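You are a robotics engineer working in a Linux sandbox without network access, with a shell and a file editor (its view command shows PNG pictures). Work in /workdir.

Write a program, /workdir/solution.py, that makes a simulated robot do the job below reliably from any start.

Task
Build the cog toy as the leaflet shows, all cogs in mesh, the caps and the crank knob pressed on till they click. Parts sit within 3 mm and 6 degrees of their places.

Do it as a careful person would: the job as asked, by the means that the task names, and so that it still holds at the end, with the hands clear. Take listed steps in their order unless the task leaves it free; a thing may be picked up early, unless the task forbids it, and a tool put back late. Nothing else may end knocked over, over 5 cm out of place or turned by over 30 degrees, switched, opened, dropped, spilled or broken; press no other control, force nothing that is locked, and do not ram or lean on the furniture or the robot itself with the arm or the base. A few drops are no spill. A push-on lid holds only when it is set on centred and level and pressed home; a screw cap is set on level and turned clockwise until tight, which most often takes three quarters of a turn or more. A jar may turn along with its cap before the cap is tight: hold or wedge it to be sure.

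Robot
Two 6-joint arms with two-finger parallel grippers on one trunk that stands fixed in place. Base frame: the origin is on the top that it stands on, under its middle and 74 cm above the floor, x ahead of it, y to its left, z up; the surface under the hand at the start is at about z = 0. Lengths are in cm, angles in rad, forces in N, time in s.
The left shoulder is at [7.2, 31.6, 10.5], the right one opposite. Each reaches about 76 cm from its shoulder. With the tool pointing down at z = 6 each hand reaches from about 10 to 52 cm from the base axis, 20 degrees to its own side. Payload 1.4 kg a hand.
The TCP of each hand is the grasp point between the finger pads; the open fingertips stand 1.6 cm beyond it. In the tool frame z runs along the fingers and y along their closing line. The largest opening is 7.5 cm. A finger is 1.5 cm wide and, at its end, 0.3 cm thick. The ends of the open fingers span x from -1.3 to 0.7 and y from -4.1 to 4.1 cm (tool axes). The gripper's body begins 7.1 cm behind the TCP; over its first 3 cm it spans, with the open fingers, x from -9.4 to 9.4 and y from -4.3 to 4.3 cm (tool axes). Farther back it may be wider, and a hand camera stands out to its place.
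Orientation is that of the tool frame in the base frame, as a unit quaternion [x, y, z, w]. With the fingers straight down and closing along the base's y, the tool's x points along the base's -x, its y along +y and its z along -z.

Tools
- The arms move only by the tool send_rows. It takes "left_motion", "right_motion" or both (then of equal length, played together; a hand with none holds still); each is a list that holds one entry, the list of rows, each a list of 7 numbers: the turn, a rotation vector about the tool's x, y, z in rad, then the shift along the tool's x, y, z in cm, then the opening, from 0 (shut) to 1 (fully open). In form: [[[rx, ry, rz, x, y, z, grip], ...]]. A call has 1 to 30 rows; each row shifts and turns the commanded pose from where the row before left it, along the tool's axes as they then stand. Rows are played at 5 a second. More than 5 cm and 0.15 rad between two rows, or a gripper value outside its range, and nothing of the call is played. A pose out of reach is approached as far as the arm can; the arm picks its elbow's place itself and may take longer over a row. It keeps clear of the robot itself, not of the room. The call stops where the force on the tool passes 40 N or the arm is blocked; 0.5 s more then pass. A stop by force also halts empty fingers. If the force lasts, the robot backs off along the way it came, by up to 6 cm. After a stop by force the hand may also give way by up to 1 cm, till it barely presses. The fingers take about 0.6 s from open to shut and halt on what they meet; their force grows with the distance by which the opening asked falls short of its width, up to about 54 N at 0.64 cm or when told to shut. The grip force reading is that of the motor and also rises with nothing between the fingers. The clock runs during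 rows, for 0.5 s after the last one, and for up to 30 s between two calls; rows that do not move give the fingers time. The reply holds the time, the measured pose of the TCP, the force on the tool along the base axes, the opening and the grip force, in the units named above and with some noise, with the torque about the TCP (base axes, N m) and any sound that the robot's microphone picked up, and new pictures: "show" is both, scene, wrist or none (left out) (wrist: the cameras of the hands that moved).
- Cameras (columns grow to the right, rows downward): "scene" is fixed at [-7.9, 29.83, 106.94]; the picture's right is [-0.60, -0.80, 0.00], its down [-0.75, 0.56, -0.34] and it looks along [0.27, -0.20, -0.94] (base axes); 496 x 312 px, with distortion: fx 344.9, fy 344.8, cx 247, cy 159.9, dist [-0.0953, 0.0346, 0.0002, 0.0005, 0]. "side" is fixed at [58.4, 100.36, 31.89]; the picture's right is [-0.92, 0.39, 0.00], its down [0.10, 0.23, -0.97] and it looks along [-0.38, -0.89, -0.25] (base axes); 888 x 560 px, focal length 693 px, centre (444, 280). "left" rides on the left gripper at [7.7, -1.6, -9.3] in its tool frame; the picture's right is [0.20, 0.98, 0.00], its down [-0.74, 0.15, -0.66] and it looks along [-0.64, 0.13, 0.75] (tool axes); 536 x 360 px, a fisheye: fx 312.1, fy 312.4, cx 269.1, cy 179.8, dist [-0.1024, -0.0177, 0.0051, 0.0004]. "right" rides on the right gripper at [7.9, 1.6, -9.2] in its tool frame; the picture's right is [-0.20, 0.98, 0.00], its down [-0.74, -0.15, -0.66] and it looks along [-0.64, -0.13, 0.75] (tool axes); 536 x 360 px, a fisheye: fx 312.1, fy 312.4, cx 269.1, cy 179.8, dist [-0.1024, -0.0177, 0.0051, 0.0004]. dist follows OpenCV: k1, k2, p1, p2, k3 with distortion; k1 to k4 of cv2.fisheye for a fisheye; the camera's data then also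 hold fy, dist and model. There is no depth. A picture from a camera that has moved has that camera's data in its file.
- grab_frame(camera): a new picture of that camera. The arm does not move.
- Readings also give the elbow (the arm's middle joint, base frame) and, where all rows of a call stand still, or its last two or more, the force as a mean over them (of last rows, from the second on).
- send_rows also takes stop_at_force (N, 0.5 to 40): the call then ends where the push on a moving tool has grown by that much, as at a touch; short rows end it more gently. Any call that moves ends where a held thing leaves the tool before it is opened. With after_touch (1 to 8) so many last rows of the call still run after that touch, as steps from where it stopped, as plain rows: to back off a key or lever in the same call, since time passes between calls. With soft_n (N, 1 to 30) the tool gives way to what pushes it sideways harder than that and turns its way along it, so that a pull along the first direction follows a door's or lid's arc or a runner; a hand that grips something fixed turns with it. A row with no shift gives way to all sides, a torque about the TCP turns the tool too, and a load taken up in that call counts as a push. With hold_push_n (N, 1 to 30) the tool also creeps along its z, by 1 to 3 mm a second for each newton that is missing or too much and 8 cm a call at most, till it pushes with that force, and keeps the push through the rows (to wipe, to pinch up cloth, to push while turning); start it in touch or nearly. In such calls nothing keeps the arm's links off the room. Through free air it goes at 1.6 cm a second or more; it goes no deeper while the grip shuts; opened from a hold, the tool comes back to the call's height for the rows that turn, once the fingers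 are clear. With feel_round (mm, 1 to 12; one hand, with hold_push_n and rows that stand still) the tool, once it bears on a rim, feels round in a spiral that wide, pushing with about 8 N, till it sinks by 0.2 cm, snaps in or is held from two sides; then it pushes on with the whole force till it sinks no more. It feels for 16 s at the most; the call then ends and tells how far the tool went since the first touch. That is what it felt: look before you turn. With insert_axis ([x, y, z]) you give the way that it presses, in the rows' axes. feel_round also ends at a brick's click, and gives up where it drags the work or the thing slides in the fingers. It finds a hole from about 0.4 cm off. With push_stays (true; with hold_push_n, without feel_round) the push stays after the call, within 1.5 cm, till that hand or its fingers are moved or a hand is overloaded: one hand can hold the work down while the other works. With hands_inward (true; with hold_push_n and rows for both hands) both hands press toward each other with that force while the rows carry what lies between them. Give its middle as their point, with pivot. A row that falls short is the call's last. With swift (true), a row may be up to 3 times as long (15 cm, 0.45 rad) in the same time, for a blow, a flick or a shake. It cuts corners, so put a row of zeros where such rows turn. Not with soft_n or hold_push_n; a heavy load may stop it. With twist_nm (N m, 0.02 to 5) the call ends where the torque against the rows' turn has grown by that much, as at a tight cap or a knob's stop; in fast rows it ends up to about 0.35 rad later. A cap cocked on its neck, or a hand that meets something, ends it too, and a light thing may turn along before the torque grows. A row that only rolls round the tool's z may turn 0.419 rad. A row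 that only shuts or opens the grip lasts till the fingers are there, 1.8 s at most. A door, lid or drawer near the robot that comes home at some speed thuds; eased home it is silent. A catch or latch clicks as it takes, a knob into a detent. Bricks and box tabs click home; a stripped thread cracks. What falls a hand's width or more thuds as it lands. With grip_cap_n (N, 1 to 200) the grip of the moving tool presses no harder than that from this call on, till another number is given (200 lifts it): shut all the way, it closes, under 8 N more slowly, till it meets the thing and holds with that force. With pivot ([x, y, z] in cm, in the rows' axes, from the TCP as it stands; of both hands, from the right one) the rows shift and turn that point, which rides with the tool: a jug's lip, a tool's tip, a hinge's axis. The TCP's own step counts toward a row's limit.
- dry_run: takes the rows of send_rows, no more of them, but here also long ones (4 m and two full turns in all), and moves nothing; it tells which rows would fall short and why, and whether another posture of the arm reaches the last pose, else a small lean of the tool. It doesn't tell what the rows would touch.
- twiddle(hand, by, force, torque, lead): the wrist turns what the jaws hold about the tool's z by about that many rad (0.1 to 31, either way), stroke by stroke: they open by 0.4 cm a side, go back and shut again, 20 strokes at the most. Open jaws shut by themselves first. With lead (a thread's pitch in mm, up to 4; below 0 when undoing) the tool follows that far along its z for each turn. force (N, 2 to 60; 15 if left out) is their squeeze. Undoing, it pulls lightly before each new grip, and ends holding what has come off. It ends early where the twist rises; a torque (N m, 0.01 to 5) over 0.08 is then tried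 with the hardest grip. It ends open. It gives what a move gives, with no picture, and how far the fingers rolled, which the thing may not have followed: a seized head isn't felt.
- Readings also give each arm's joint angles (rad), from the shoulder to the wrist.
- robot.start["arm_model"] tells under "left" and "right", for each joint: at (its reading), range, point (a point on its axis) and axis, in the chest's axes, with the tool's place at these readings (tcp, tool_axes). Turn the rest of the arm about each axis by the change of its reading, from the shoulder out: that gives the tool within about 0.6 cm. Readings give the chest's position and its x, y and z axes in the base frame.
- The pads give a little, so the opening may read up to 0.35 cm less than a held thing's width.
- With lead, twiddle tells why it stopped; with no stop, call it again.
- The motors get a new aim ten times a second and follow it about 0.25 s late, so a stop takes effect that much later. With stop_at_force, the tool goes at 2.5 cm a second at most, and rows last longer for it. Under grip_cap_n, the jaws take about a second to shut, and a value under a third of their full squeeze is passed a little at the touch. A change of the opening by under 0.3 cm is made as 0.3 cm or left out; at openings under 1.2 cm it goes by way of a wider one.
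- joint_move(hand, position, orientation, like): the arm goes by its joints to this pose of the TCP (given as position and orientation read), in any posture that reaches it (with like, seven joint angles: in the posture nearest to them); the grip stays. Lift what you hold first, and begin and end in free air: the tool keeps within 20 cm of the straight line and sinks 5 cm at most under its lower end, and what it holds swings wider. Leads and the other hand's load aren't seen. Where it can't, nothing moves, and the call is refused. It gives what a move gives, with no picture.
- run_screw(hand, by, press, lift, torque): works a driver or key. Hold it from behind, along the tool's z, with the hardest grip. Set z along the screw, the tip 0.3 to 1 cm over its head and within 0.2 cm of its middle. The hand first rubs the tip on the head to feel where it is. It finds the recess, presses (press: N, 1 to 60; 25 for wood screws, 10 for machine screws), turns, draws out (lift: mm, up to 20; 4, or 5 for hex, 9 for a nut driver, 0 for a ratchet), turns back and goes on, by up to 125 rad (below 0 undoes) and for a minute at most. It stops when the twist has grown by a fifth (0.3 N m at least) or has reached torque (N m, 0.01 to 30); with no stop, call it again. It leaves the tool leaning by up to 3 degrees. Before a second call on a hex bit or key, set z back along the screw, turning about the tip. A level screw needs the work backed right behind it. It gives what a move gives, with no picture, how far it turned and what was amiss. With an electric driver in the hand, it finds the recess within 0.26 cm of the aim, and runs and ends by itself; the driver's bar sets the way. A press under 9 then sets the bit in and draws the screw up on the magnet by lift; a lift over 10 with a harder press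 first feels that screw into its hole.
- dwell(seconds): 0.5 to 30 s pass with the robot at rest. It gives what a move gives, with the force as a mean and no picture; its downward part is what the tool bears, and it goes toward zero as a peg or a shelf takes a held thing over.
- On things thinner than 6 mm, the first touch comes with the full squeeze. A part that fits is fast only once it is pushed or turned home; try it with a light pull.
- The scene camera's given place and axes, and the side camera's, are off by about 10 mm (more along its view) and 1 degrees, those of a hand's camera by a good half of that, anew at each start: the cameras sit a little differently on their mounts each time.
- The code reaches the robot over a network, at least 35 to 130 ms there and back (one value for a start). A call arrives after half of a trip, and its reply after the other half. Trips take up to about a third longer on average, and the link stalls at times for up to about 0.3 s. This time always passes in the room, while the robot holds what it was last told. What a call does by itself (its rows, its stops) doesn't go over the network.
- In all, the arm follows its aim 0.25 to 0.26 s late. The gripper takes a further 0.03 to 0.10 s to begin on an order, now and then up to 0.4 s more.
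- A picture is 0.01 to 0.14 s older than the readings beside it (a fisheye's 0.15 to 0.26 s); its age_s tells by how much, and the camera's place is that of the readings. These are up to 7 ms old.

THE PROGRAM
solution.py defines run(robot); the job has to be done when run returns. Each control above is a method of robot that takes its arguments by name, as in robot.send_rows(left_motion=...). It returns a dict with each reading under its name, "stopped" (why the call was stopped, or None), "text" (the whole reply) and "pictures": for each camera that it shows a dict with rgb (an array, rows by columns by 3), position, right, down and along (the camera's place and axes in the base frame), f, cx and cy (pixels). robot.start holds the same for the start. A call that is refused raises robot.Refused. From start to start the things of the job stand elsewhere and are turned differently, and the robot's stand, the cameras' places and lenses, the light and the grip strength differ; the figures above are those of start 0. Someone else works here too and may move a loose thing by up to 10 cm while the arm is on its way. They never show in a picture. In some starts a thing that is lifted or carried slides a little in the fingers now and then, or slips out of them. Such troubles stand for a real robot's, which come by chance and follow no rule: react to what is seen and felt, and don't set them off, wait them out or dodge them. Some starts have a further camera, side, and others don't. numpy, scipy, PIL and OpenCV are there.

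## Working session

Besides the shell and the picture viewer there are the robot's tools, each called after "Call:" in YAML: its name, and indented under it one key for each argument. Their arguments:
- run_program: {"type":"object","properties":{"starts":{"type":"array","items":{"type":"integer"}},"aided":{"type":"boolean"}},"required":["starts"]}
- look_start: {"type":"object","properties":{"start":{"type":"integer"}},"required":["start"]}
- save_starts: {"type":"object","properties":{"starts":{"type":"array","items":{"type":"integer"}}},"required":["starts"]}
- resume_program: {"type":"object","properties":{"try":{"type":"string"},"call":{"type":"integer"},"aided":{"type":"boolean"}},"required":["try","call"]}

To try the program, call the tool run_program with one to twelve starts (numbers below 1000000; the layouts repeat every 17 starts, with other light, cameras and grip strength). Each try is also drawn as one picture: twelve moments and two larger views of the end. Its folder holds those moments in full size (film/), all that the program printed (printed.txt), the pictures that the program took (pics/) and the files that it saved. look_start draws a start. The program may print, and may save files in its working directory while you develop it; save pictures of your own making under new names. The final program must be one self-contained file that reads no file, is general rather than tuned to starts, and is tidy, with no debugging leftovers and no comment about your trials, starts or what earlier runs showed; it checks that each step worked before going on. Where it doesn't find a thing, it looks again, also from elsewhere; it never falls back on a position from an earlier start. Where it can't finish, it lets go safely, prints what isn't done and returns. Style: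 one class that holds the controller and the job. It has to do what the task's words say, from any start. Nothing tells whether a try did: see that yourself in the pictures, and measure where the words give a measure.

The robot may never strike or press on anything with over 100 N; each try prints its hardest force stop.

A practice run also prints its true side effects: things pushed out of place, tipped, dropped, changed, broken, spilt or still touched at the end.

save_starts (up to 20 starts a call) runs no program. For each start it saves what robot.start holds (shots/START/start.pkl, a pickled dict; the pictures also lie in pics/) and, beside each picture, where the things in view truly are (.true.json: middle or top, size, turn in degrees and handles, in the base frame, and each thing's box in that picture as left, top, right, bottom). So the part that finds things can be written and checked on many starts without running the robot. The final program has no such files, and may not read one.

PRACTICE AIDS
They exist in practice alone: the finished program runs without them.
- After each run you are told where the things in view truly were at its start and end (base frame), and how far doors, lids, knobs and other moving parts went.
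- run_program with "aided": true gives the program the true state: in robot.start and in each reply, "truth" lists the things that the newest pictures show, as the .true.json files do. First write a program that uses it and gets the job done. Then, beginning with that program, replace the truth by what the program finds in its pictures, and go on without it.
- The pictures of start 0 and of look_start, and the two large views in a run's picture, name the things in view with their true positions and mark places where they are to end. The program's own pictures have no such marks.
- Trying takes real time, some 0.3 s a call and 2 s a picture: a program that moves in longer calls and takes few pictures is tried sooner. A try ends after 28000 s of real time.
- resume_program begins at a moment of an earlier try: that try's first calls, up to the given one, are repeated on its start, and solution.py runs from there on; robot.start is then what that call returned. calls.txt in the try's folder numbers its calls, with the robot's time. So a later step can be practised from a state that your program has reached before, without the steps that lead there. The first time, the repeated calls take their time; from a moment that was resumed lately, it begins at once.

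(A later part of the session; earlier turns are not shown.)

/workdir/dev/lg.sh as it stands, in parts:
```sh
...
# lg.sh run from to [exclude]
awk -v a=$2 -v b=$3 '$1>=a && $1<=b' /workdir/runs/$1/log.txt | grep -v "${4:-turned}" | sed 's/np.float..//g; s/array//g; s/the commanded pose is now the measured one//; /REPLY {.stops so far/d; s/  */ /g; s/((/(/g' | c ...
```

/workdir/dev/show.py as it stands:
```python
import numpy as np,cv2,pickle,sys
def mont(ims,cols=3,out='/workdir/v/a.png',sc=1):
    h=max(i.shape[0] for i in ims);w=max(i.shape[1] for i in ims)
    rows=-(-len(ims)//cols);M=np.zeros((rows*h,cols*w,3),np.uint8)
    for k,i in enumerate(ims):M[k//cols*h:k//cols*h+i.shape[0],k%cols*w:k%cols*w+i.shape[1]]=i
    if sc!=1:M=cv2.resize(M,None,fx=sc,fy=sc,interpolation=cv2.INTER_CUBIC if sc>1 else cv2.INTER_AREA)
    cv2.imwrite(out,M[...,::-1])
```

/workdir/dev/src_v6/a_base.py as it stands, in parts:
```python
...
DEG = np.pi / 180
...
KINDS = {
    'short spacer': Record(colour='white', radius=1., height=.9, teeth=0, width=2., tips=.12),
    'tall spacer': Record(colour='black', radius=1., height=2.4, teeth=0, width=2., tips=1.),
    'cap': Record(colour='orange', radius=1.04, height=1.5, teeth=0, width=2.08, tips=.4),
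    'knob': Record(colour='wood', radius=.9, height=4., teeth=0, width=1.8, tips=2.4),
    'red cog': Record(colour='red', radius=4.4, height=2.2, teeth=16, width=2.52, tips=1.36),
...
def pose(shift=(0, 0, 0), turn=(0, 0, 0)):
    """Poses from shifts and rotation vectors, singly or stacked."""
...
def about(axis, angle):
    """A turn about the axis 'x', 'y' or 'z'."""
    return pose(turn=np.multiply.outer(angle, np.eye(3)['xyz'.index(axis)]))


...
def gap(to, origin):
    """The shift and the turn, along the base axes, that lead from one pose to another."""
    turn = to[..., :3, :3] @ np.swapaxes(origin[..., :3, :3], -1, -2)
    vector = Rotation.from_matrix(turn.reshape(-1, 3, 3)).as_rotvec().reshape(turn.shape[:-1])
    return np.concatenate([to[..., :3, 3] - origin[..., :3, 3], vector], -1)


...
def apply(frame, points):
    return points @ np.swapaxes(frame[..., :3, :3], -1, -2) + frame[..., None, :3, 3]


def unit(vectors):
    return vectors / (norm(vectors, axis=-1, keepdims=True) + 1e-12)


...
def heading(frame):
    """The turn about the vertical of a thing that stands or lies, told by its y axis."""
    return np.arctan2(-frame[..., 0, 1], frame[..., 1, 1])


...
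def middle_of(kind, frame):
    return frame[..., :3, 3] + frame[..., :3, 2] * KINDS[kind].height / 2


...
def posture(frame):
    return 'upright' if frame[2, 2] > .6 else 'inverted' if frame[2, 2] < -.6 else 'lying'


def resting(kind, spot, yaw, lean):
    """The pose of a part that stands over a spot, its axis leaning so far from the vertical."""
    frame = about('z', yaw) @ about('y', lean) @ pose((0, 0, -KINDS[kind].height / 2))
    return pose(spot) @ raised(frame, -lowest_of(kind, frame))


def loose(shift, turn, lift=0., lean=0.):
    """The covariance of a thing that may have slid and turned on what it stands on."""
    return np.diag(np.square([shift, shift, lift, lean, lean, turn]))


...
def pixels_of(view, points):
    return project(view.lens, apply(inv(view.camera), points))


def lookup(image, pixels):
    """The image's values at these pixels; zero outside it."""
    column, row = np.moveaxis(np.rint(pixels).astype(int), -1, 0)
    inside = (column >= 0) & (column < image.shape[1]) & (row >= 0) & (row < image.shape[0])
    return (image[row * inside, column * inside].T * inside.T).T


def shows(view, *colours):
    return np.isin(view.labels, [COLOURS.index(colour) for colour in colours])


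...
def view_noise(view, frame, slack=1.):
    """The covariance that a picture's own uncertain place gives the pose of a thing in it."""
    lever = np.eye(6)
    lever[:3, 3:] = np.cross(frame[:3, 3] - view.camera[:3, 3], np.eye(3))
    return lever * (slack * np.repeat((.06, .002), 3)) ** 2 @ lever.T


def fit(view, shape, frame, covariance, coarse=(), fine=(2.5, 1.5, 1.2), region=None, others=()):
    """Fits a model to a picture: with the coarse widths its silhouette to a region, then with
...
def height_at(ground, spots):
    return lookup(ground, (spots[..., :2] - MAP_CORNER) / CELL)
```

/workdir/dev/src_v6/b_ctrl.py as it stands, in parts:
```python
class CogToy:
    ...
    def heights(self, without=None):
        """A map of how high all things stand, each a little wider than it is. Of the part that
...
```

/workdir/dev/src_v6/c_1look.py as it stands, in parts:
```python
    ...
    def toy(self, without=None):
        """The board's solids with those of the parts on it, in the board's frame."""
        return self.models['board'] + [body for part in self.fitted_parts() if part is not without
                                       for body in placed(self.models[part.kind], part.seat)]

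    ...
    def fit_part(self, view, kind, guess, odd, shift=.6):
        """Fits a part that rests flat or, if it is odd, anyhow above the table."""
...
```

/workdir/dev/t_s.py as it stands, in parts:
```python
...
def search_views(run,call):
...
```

```bash
cd /workdir/dev; grep -E "== |TROUBLE|gripped|REPLY" ../runs/030_start2003/log.txt | sed 's/np.float..//g; s/array//g; s/  */ /g' | awk '($1>=160 && $1<=200)||($1>=320 && $1<=352)||($1>=385&&$1<=402)' | cut -c1-190; echo; grep -E "== |TROUBLE|gripped|new |seen" ../runs/030_start2004/log.txt | sed 's/np.float..//g; s/array//g; s/  */ /g' | awk '$1>=360' | cut -c1-150
```

```text
168 == yellow cog 1 free (([ -0.67, -14.66, 0. ]), 'upright', (1.0)) right board open 6.4 lean 0.0 tilts 10 10
174 REPLY {'right hand out of reach, approached as far as the arm can': "row 1 (row 1: the arm would meet the robot's body; short by 0.8 cm and 0.017 rad)"} opening 6.35
174 TROUBLE right hand out of reach, approached as far as the arm can
176 == yellow cog 1 free (([ -0.53, -14.43, 0.05]), 'upright', (2.5)) right board open 6.4 lean 0.0 tilts 0 0
179 REPLY {'right hand out of reach, approached as far as the arm can': "row 17 (row 17: the arm would meet the robot's body; short by 0.2 cm and 0.07 rad)"} opening 6.38
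179 TROUBLE right hand out of reach, approached as far as the arm can
179 == yellow cog 1 free (([ -0.53, -14.43, 0.05]), 'upright', (3.8)) right board open 6.4 lean -0.0 tilts 20 20
185 gripped 4.73
186 == yellow cog 1 held (([ -0.59, -14.63, 3.28]), 'upright', (1.5)) right board open 4.7 lean -0.01 tilts 20 20
197 == blue cog 3 free (([19.48, 14.42, 0. ]), 'upright', (0.5)) right board open 4.1 lean 0.0 tilts 0 0
322 == cap 3 free (([ 6.04, 14.5 , 0. ]), 'upright', (1.5)) right board open 3.7 lean 0.0 tilts 10 10
334 TROUBLE there is no clear way
334 == cap 3 free (([ 6.04, 14.5 , 0. ]), 'upright', (2.6)) right board open 3.7 lean 0.0 tilts 18 18
345 TROUBLE there is no clear way
345 == cap 3 free (([ 6.04, 14.5 , 0. ]), 'upright', (2.0)) left [13.5 7.5 0. ] open 3.7 lean 0.0 tilts 0 0
397 TROUBLE there is no clear way
397 == cap 4 free (([12.94, 23.37, 0. ]), 'upright', (6.0)) left [13.5 7.5 0. ] open 3.7 lean 0.0 tilts 25 25
402 gripped 1.94

365 == knob 0 free (([ 42.87, -32.75, 0.77]), 'lying', (8.2)) right [ 20.86 -40.74 0.13] open 3.4 lean 0.0 tilts 44 38
371 gripped 1.63
372 == knob 0 held (([ 42.59, -32.88, 3.65]), 'lying', (5.0)) right [ 20.86 -40.74 0.13] open 1.6 lean -0.01 tilts 44 38
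377 TROUBLE the knob slipped out of the fingers
377 == search knob
384 new knob [ 39.05 -41.19 0.86] lying 0.79 False
384 seen [ 39.05 -41.19 0.86] lying False 0.79 0.79
384 seen [ 39.09 -41.12 0.85] lying False 0.9 0.9
384 seen [ 39. -41.14 0.83] lying False 0.96 0.96
384 == knob 0 free (([ 38.96, -43.14, 0.82]), 'lying', (6.7)) right [ 34.18 -47.82 0.17] open 3.4 lean -0.0 tilts 25 54
391 gripped 1.65
392 == knob 0 held (([ 39.03, -43.01, 3.71]), 'lying', (5.1)) right [ 34.26 -47.86 0.13] open 1.6 lean 0.01 tilts 25 57
398 == knob 0 free (([ 34.53, -47.96, 0. ]), 'upright', (0.5)) right board open 3.4 lean 0.0 tilts 10 10
401 new knob [ 63.76 -71.22 0.91] lying 0.78 False
401 seen [ 63.76 -71.22 0.91] lying False 0.78 0.78
401 new knob [ 35.6 -48.88 0.77] lying 0.96 False
401 seen [ 35.6 -48.88 0.77] lying False 0.96 0.96
401 == knob 0 free (([ 37.25, -50.01, 0.76]), 'lying', (7.2)) right [ 16.26 -48.14 0.13] open 3.4 lean -0.0 tilts 44 38
406 gripped 1.63
407 == knob 0 held (([ 37.19, -50.06, 3.9 ]), 'lying', (5.0)) right [ 16.26 -48.14 0.13] open 1.6 lean 0.0 tilts 44 38
411 TROUBLE the knob slipped out of the fingers
411 == knob 0 free (([ 61.76, -71.32, 0.91]), 'lying', inf)
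411 == rake [ 63.76 -71.22 0.91] inf [0. 2.51 0. ] 24.999999999999975
411 TROUBLE no hand can take the knob
411 == search knob
443 new knob [22.7 2.23 4.24] upright 0.84 True
443 seen [22.7 2.23 4.24] upright True 0.84 0.69
443 == knob 0 free (([22.45, 1.76, 2.31]), 'upright', (1.0)) left board open 3.4 lean -0.06 tilts 6 10
446 == search knob
453 new knob [ 34.91 -17.92 3.07] lying 0.81 True
453 seen [ 34.91 -17.92 3.07] lying True 0.81 0.66
453 new knob [ 25.29 -49.49 0.6 ] lying 1.0 False
453 seen [ 25.29 -49.49 0.6 ] lying False 1.0 1.0
453 == knob 0 free (([ 27.27, -49.72, 0.6 ]), 'lying', (7.7)) right [ 29.86 -40.74 0.13] open 3.4 lean -0.0 tilts 44 38
458 == knob 0 free (([ 23.49, -49.12, 0.71]), 'lying', (7.0)) right [ 34.18 -47.82 0.17] open 3.4 lean -0.0 tilts 25 54
464 gripped 1.65
465 == knob 0 held (([ 23.17, -48.69, 3.48]), 'lying', (5.6)) right [ 34.18 -47.82 0.17] open 1.6 lean 0.0 tilts 26 54
471 == knob 0 free (([ 34.56, -47.97, 0. ]), 'upright', (0.5)) right board open 3.4 lean 0.0 tilts 10 10
477 gripped 1.65
478 == knob 0 held (([ 33.78, -47.46, 2.93]), 'upright', (0.4)) right board open 1.6 lean -0.0 tilts 9 10
```

```bash
cd /workdir/runs; for d in 026_* 027_* 028_* 030_*; do grep -E "slipped|  new " $d/log.txt | sed 's/np.float..//g; s/array//g; s/  */ /g; s/TROUBLE the //; s/ slipped out of the fingers/ SLIP/' | awk -v d=$d '/SLIP/{printf "%s%s %s", (n++?"\n":""), d, $0; f=1; next} f&&/new/{printf " -> %s", $0; f=0} END{if(n)print ""}' | cut -c1-130; done
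```

```text
026_start38 147 green cog SLIP -> 154 new green cog [ 34.13 -41.99 1.11] upright 0.91 False
026_start41 349 knob SLIP -> 356 new knob [35.83 -8.26 0.88] lying 0.76 False
027_start44 267 cap SLIP -> 274 new cap [10.93 -9.07 1.02] lying 0.89 False
028_start1005 192 yellow cog SLIP -> 199 new yellow cog [39.54 8.56 1.37] upright 0.73 False
028_start1005 346 cap SLIP -> 353 new cap [ 42.57 -21.21 0.74] upright 1.0 False
028_start1010 258 cap SLIP -> 268 new cap [36.79 4.65 2.68] upright 1.0 False
028_start1013 301 cap SLIP -> 311 new cap [27.92 13.87 0.74] upright 1.0 False
030_start2003 243 red cog SLIP -> 250 new red cog [ 19.9 -42.51 1.06] upright 0.85 False
030_start2003 422 cap SLIP -> 429 new cap [17.03 9.27 1.02] lying 1.0 False
030_start2004 377 knob SLIP -> 384 new knob [ 39.05 -41.19 0.86] lying 0.79 False
030_start2004 411 knob SLIP -> 443 new knob [22.7 2.23 4.24] upright 0.84 True
030_start2011 129 short spacer SLIP -> 136 new short spacer [16.56 -1.55 0.51] upright 0.78 False
030_start2011 296 cap SLIP -> 303 new cap [21.32 -6. 0.74] upright 0.95 False
030_start2012 374 cap SLIP -> 381 new cap [ 35.05 -47.57 0.73] upright 0.95 False
```

```bash
cd /workdir/dev; cat t_s.py; cat st.py; grep -E "INJECT|== |TROUBLE|gripped" ../runs/029_start12/log.txt | sed 's/np.float..//g; s/array//g; s/  */ /g' | awk '$1>=918 && $1<=1130' | cut -c1-110;  grep -E "INJECT|== |TROUBLE|gripped" ../runs/029_start13/log.txt | sed 's/np.float..//g; s/array//g; s/  */ /g' | awk '$1>=700 && $1<=860' | cut -c1-110; grep -l "INJECT knob" ../runs/*/log.txt
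```

```text
"t_s.py run call: replays the search that starts at this call's checkpoint on its recorded views"
from st import *
def search_views(run,call):
    job=state(run,call)
    nxt=min(c for c in (int(f.split('_')[-1][:-4]) for f in glob.glob(folder(run)+'/state_*.pkl')) if c>call)
    views,truth=[],{}
    for i,(n,a,r) in enumerate(itertools.islice(entries(run),nxt+1)):
        if i>call and isinstance(r,dict) and 'left_position' in r:
            job.take_readings(decode(r))
            for h in job.hands:
                if h.name in r['pictures']: v=job.look(h);v.call=i;views.append(v)
            for t in r.get('truth') or []: truth[t['name'],tuple(np.round(t['centre']))]=t
    return job,views,list(truth.values())
if __name__=='__main__':
  for arg in sys.argv[1:]:
    run,call=arg.split(':');call=int(call)
    job,views,tr=search_views(run,call);step=STEPS[len(job.fitted_parts())]
    job.log=lambda *w: print('   ',*w)
    print(arg,step.kind,[v.call for v in views],'truth',[t['centre'] for t in tr if step.kind.split()[-1] in t['name']])
    t=time.time();views=views[:7]
    if not job.fell_into_place(step,views): job.register(views,step.kind)
    else: print('    IN PLACE')
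    print('    time',round(time.time()-t,1))
from replay import *
from show import *
import itertools,time
load(globals())
def state(run,call):
    job=CogToy(Record(start=decode(next(entries(run))[2]),calls=call,Refused=Refused))
    vars(job).update(pickle.load(open(f'{folder(run)}/state_{call}.pkl','rb')));job.furniture=job.map_furniture();return job
def view_at(job,run,call,last={}):
    for i,(n,a,r) in enumerate(itertools.islice(entries(run),call+1)):
        if isinstance(r,dict) and 'left_position' in r and i>job.robot.calls:
            job.take_readings(decode(r) if i==call else r)
    job.robot.calls=call
    hand=[h for h in job.hands if h.name in job.reply['pictures']][0];return job.look(hand)
918 INJECT knob [32.28, 23.42, 12.39]
920 TROUBLE the knob slipped out of the fingers
920 == search knob
957 == knob 0 free (([31.52, 10.49, 4.77]), 'lying', (48.0)) right [29.77 -8. 0.9 ] open 3.4 lean -0.0 tilts 1
960 == search knob
998 == knob 0 free (([33.88, 6.71, 3.29]), 'lying', inf)
998 == rake [32.81 8.4 3.3 ] 0.09530323481480861 [1.78 1.78 0. ] 0.0
1001 == search knob
1038 == knob 0 free (([31.3 , 10.95, 4.94]), 'lying', (51.1)) left [ 24.23 -10. 0.9 ] open 3.4 lean -0.26 tilt
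1041 == search knob
1048 == knob 0 free (([35.19, 29.31, 0.93]), 'upright', (4.6)) left [16.5 48. 0. ] open 3.4 lean -0.33 tilts 2
1052 == knob 0 free (([34.94, 29.38, 1.2 ]), 'upright', (10.0)) left [10.5 10.5 0. ] open 7.5 lean -0.03 tilts
1055 == search knob
1091 == knob 0 free (([32.21, 9.37, 3.03]), 'upright', (2.8)) left board open 3.4 lean -0.2 tilts 29 10
1094 == knob 0 free (([32.19, 9.39, 4.18]), 'lying', (10.1)) left [22.5 42.37 0.17] open 3.4 lean -0.22 tilts 
1096 == search knob
700 gripped 1.68
701 == knob 0 held (([ 35.93, -16.96, 3.67]), 'lying', (5.1)) right [32.82 26.68 0.17] open 1.7 lean -0.01 til
708 == knob 0 free (([33.09, 26.94, 0. ]), 'upright', (0.1)) left board open 3.4 lean 0.0 tilts 0 0
716 gripped 1.68
717 == knob 0 held (([32.4 , 26.19, 2.86]), 'upright', (0.1)) left board open 1.7 lean 0.0 tilts 0 0
719 INJECT knob [22.27, -1.02, 12.92]
721 TROUBLE the knob slipped out of the fingers
721 == search knob
731 == knob 0 free (([36.62, -0.4 , 5.01]), 'lying', (7.4)) right [ 22.5 -31.78 0.13] open 3.4 lean -0.0 tilts
734 == search knob
778 == knob 0 free (([39. , -5.47, 2.96]), 'lying', (47.9)) right [ 20. -38.77 0.9 ] open 3.4 lean 0.0 tilts 1
781 == knob 0 free (([25.61, 9.53, 3.88]), 'lying', (5.5)) left [ 32.82 -20.68 0.17] open 3.4 lean -0.0 tilts 
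786 == knob 0 free (([25.66, 9.5 , 4.33]), 'lying', (6.6)) right [ 22.5 -31.78 0.13] open 3.4 lean -0.0 tilts 
790 == knob 0 free (([ 57.73, -18.04, 5.27]), 'lying', inf)
790 == rake [ 56.31 -16.63 5.27] inf [-2.51 0. 0. ] 24.999999999999943
790 TROUBLE no hand can take the knob
790 == knob 0 free (([22.08, 5.83, 2.84]), 'lying', inf)
790 == rake [24.07 5.68 2.84] 0.6654609914431371 [0.65 2.43 0. ] 9.999999999999902
795 == search knob
815 == knob 0 free (([31.79, 5.31, 2.91]), 'lying', inf)
815 == rake [33.74 4.9 2.91] 0.10761937273846198 [0. 2.51 0. ] 0.0
818 == search knob
860 == knob 0 free (([39.05, -5.47, 2.95]), 'lying', (47.9)) right [ 20. -38.77 0.9 ] open 3.4 lean -0.0 tilts
../runs/020_start5/log.txt
../runs/024_start0/log.txt
../runs/024_start14/log.txt
../runs/029_start0/log.txt
../runs/029_start12/log.txt
../runs/029_start13/log.txt
```

```bash
cd /workdir/dev; python - <<'E'
from t_s import *
ims=[]
for run,call in (('029_start12',920),('029_start13',721)):
    job,views,tr=search_views(run,call)
    print(run,[v.call for v in views],[(t['centre'],t.get('size'),t.get('yaw_deg',t.get('turn'))) for t in tr if 'knob' in t['name']], job.board.pose[:3,3], heading(job.board.pose)/DEG)
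    for v in views[:4]:
        im=np.uint8(v.rgb).copy();cv2.putText(im,str(v.call),(5,15),0,.5,(255,255,0));ims.append(im)
mont(ims,4,sc=.8)
E
```

```text
029_start12 [923, 925, 927, 929, 931, 933, 935, 937, 939, 941, 943, 945, 947, 949, 951, 953, 955, 957] [] [27.51 15.87  0.  ] -90.0353428921767
029_start13 [724, 726, 731] [] [28.12  0.52  0.  ] -4.527519907798249
```

View /workdir/v/a.png

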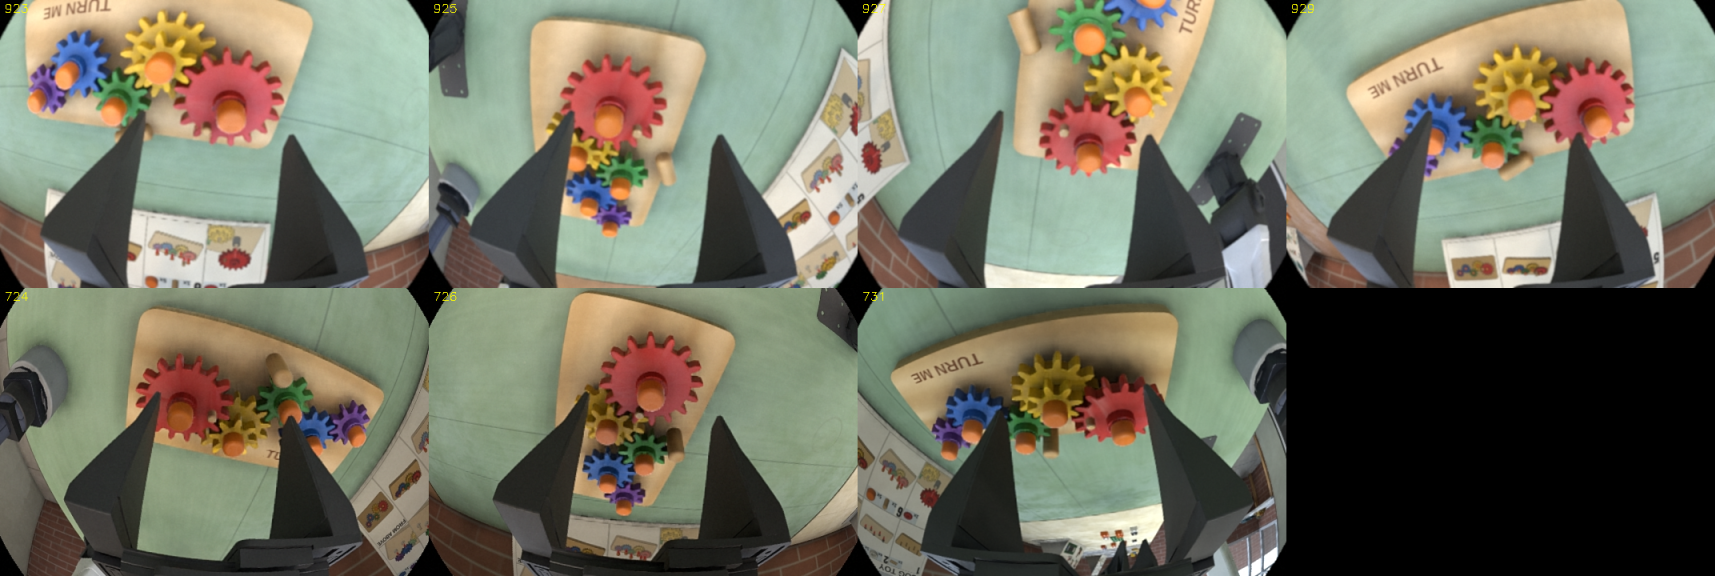

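```bash
cd /workdir/dev; cat > t_out.py <<'E'
from t_s import *
def contrast(view, kind, frames, reach=.22):
    spec, axis, middle = KINDS[kind], frames[:, None, :3, 2], middle_of(kind, frames)[:, None]
    ray = unit(middle - view.camera[:3, 3])
    side = unit(np.cross(axis, ray))
    angle, along = np.array([(a, t) for a in (0, np.pi) for t in (-.8, -.4, 0, .4, .8)]
                            + [(s * a, s) for s in (-1, 1) for a in (1.1, 1.57, 2.04)]).T[..., None]
    out = np.cos(angle) * side + np.sin(angle) * np.cross(ray, side)
    points = middle + along * spec.height / 2 * axis + spec.radius * unit(np.cross(axis, np.cross(out, axis)))
    inner, outer = (pixels_of(view, points + k * out) for k in (-reach, reach))
    change = norm(lookup(view.rgb, inner) - lookup(view.rgb, outer), axis=-1)
    return (lookup(shows(view, spec.colour), inner) * lookup(view.clear, outer) * (change / 30).clip(0, 1)).mean(1)
def search(job,views,kind='knob'):
    ground=job.heights()
    spots=apply(job.board.pose,np.dstack([*np.mgrid[-17:17:.3,-10:10:.3],np.zeros((114,67))]).reshape(-1,3))
    spots[:,2]=height_at(ground,spots)
    res=[]
    for yaw,lean in [(0,0)]+[(y,np.pi/2) for y in np.arange(16)*np.pi/16]:
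        frames=resting(kind,spots,yaw,lean)
        s=np.array([contrast(v,kind,frames) for v in views])
        t=(s**2).mean(0)**.5
        res.append((t,frames,s))
    t=np.concatenate([r[0] for r in res]);F=np.concatenate([r[1] for r in res]);S=np.concatenate([r[2] for r in res],1)
    out=[]
    for k in range(4):
        i=t.argmax();out.append((t[i],F[i],S[:,i]));t[norm(middle_of(kind,F)-middle_of(kind,F[i]),axis=1)<2.5]=0
    return out
if __name__=='__main__':
  for arg in sys.argv[1:]:
    run,call,n=arg.split(':');job,views,tr=search_views(run,int(call));views=views[:int(n)]
    t=time.time();print(arg,len(views))
    for s,f,each in search(job,views):
        fits=[fit(v,job.models['knob'],f,loose(.3,.15)+view_noise(v,f,1.5),fine=(4,2.5,1.5,1.2),others=[(job.toy(),job.board.pose)]) for v in views]
        print('  ',round(s,2),middle_of('knob',f),posture(f),each,' '.join(f'{x.support:.2f}/{x.count}' if x else '-' for x in fits))
    print('  time',round(time.time()-t,1))
E
python t_out.py 029_start12:920:3 029_start12:920:7 029_start13:721:3 029_start13:734:5 030_start2004:446:3
```

```text
029_start12:920:3 3
   0.78 [35.21 16.37  2.88] lying [0.24 1.   0.88] 1.00/25 0.83/48 0.76/83
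   0.66 [33.11 18.77  2.88] lying [0.55 0.75 0.67] 0.48/80 0.40/52 0.47/47
   0.64 [23.5  13.37  2.88] lying [0.88 0.   0.66] 0.43/48 - 0.31/46
   0.61 [33.71 26.57  2.88] lying [0.55 0.54 0.73] 0.53/23 0.44/43 0.33/83
  time 1.7
029_start12:920:7 7
   0.84 [35.21 16.07  2.88] lying [0.31 0.96 0.86 1.   0.49 0.96 0.99] 1.00/25 0.81/48 0.75/83 0.86/44 0.70/70 0.83/48 0.95/47
   0.7 [23.2  12.47  2.88] lying [0.73 0.   0.57 0.79 0.76 0.88 0.74] 0.52/48 - 0.53/45 0.35/48 0.36/83 0.68/48 0.45/48
   0.67 [22.3   9.47  2.88] lying [0.77 0.   0.36 0.84 0.71 0.72 0.82] 0.58/48 - 0.81/23 0.54/48 0.33/83 0.54/45 0.69/48
   0.65 [32.21 18.47  2.88] lying [0.54 0.63 0.69 0.79 0.44 0.59 0.81] 0.41/33 0.41/40 0.52/80 0.47/36 0.50/37 0.53/48 0.59/36
  time 4.0
029_start13:721:3 3
   0.79 [27.19  6.51  3.98] upright [0.92 0.76 0.69] 0.98/48 0.87/46 0.97/29
   0.59 [14.67  4.19  2.88] lying [0.76 0.68 0.05] 0.57/40 0.39/84 0.46/44
   0.57 [22.34  5.99  6.46] lying [0.51 0.84 0.  ] 0.51/83 0.48/84 0.29/66
   0.55 [31.13  6.8   2.88] lying [0.59 0.74 0.06] 0.53/48 0.59/36 -
  time 1.7
029_start13:734:5 5
   0.75 [27.19  6.51  3.98] upright [0.31 0.85 0.79 0.93 0.72] 0.94/18 0.95/42 1.00/36 0.94/48 0.98/42
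   0.62 [33.72 -6.05  2.88] lying [0.32 0.84 0.62 0.84 0.  ] 0.41/24 0.47/83 0.46/48 0.56/48 -
   0.6 [28.96 -5.37  2.88] lying [0.68 0.51 0.59 0.84 0.18] 0.62/48 0.43/48 0.40/83 0.67/76 0.31/62
   0.57 [24.5   6.72  2.88] lying [0.   0.77 0.8  0.53 0.34] - 0.61/44 0.79/36 0.52/46 0.40/60
  time 2.7
030_start2004:446:3 3
   0.63 [ 35.6  -18.15   2.88] lying [0.   0.89 0.63] - 0.66/45 0.64/46
   0.63 [ 35.71 -10.04   2.88] lying [0.53 0.82 0.47] 0.96/12 0.71/34 0.64/47
   0.57 [ 25.09 -18.08   2.88] lying [0.14 0.79 0.58] 0.58/14 0.56/48 0.75/28
   0.55 [28.25  1.79  2.88] lying [0.66 0.22 0.67] 0.46/83 0.52/79 0.57/48
  time 1.7
```

```bash
cd /workdir/dev; cat > t_out2.py <<'E'
from t_out import *
rng=np.random.default_rng(0)
for arg in ('029_start12:920:7','029_start13:734:5','029_start13:721:3'):
    run,call,n=arg.split(':');job,views,tr=search_views(run,int(call));views=views[:int(n)]
    s,f,each=search(job,views)[0];oth=[(job.toy(),job.board.pose)]
    for v,e in zip(views,each):
        ref=fit(v,job.models['knob'],f,loose(.3,.15)+view_noise(v,f,1.5),fine=(4,2.5,1.5,1.2),others=oth)
        if not ref or e<.6: continue
        ok=np.zeros(3)
        for k in range(12):
            c=pose(middle_of('knob',ref.pose));g=pose((*rng.normal(0,.3,2),0))@c@about('z',rng.normal(0,.1))@inv(c)@ref.pose
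            noise=loose(.4,.4*(posture(g)=='lying'))+view_noise(v,g,1.5)
            A=job.fit_part(v,'knob',g,False,.4)
            B=fit(v,job.models['knob'],g,noise,fine=(10,7,5,3,2,1.5,1.2),others=oth)
            c=pose(middle_of('knob',g));grid=pose(np.dstack([*np.mgrid[-.9:1:.15,-.9:1:.15],np.zeros((13,13))]).reshape(-1,1,3))@c@about('z',np.array([-.2,-.1,0,.1,.2]))@inv(c)@g
            grid=grid.reshape(-1,4,4);h=grid[contrast(v,'knob',grid,.12).argmax()]
            C=fit(v,job.models['knob'],h,noise,fine=(4,2.5,1.5,1.2),others=oth)
            ok+=[bool(x) and norm(middle_of('knob',x.pose)-middle_of('knob',ref.pose))<.25 and x.support>.6 for x in (A,B,C)]
        print(arg,v.call,round(ref.support,2),ref.count,'dist',round(norm(gap(f,v.camera)[:3])),ok)
E
python t_out2.py
```

```text
029_start12:920:7 925 0.81 48 dist 30 [12. 11. 12.]
029_start12:920:7 927 0.75 83 dist 20 [12. 12. 12.]
029_start12:920:7 929 0.86 44 dist 29 [12. 12. 12.]
029_start12:920:7 933 0.83 48 dist 24 [11. 12. 12.]
029_start12:920:7 935 0.95 47 dist 29 [12. 12. 12.]
029_start13:734:5 740 0.95 42 dist 25 [ 9. 12. 12.]
029_start13:734:5 742 1.0 36 dist 24 [12. 10. 12.]
029_start13:734:5 744 0.94 48 dist 23 [11. 11. 12.]
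029_start13:734:5 746 0.98 42 dist 26 [11. 11. 12.]
029_start13:721:3 724 0.98 48 dist 24 [12. 12. 12.]
029_start13:721:3 726 0.87 46 dist 29 [11. 12. 12.]
029_start13:721:3 731 0.97 29 dist 29 [12.  1. 12.]
```

```bash
cd /workdir/dev; cat ed.py; grep -n "last_seen" ../src/*.py t_*.py | cut -c1-140; cat ../src/z_dev.py | sed -n 1,44p
```

```text
import re,os
os.chdir('/workdir/src')
A,B,L,J='a_base.py','b_ctrl.py','c_1look.py','c_2job.py'
def sub(f,a,b,n=1):
    s=open(f).read();assert s.count(a)>=1,(f,a);assert n==0 or s.count(a)==n,(f,a,s.count(a));open(f,'w').write(s.replace(a,b))
def method(f,name,new):
    "replaces a def (with its decorator) by new text"
    s=open(f).read()
    m=re.search(r'^( *)(@staticmethod\n *)?def '+name+r'\(',s,re.M);assert m,name
    ind=len(m.group(1));rest=s[m.end():]
    e=re.search(r'\n\n+(?= {0,%d}\S)'%ind,rest)
    end=m.end()+e.start()+1 if e else len(s)
    open(f,'w').write(s[:m.start()]+new.lstrip('\n')+s[end:] if new.strip() else s[:m.start()]+s[end:].lstrip('\n'))
../src/b_ctrl.py:15:        self.last_seen = {}
../src/c_1look.py:188:        self.last_seen[part.kind] = middle_of(part.kind, part.pose) * (1, 1, 0)
../src/c_2job.py:480:        known, spot = self.count_loose(step.kind), self.last_seen.pop(step.kind, None)
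../src/c_2job.py:510:        if not held and self.count_loose(step.kind) < (wanted if step.kind in self.last_seen else 1):


import pickle as _pickle, time as _time, traceback as _tb
np.set_printoptions(precision=2, suppress=True, linewidth=200)


class Recorder:
    def __init__(self, robot):
        self._robot, self.Refused, self.start = robot, robot.Refused, robot.start
        self._file = open('replies.pkl', 'wb')
        self.calls = 0
        self._dump('start', {}, robot.start)

    def _dump(self, name, args, reply):
        if isinstance(reply, dict):
            reply = dict(reply)
            reply['pictures'] = {k: {**p, 'rgb': cv2.imencode('.png', p['rgb'], [cv2.IMWRITE_PNG_COMPRESSION, 1])[1]}
                                 for k, p in (reply.get('pictures') or {}).items()}
        _pickle.dump((name, args, reply), self._file)
        self._file.flush()

    def checkpoint(self, job):
        with open(f'state_{self.calls}.pkl', 'wb') as f:
            _pickle.dump({k: v for k, v in vars(job).items() if k not in ('robot', 'models', 'furniture', 'reply')}, f)

    def __getattr__(self, name):
        def call(**args):
            self.calls += 1
            try:
                reply = getattr(self._robot, name)(**args)
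            except self.Refused as error:
                self._dump(name, args, str(error))
                raise
            self._dump(name, args, reply)
            return reply
        return call


LOG = open('log.txt', 'w')


def restore(job, path):
    vars(job).update(_pickle.load(open(path, 'rb')))
    job.furniture = job.map_furniture()
```

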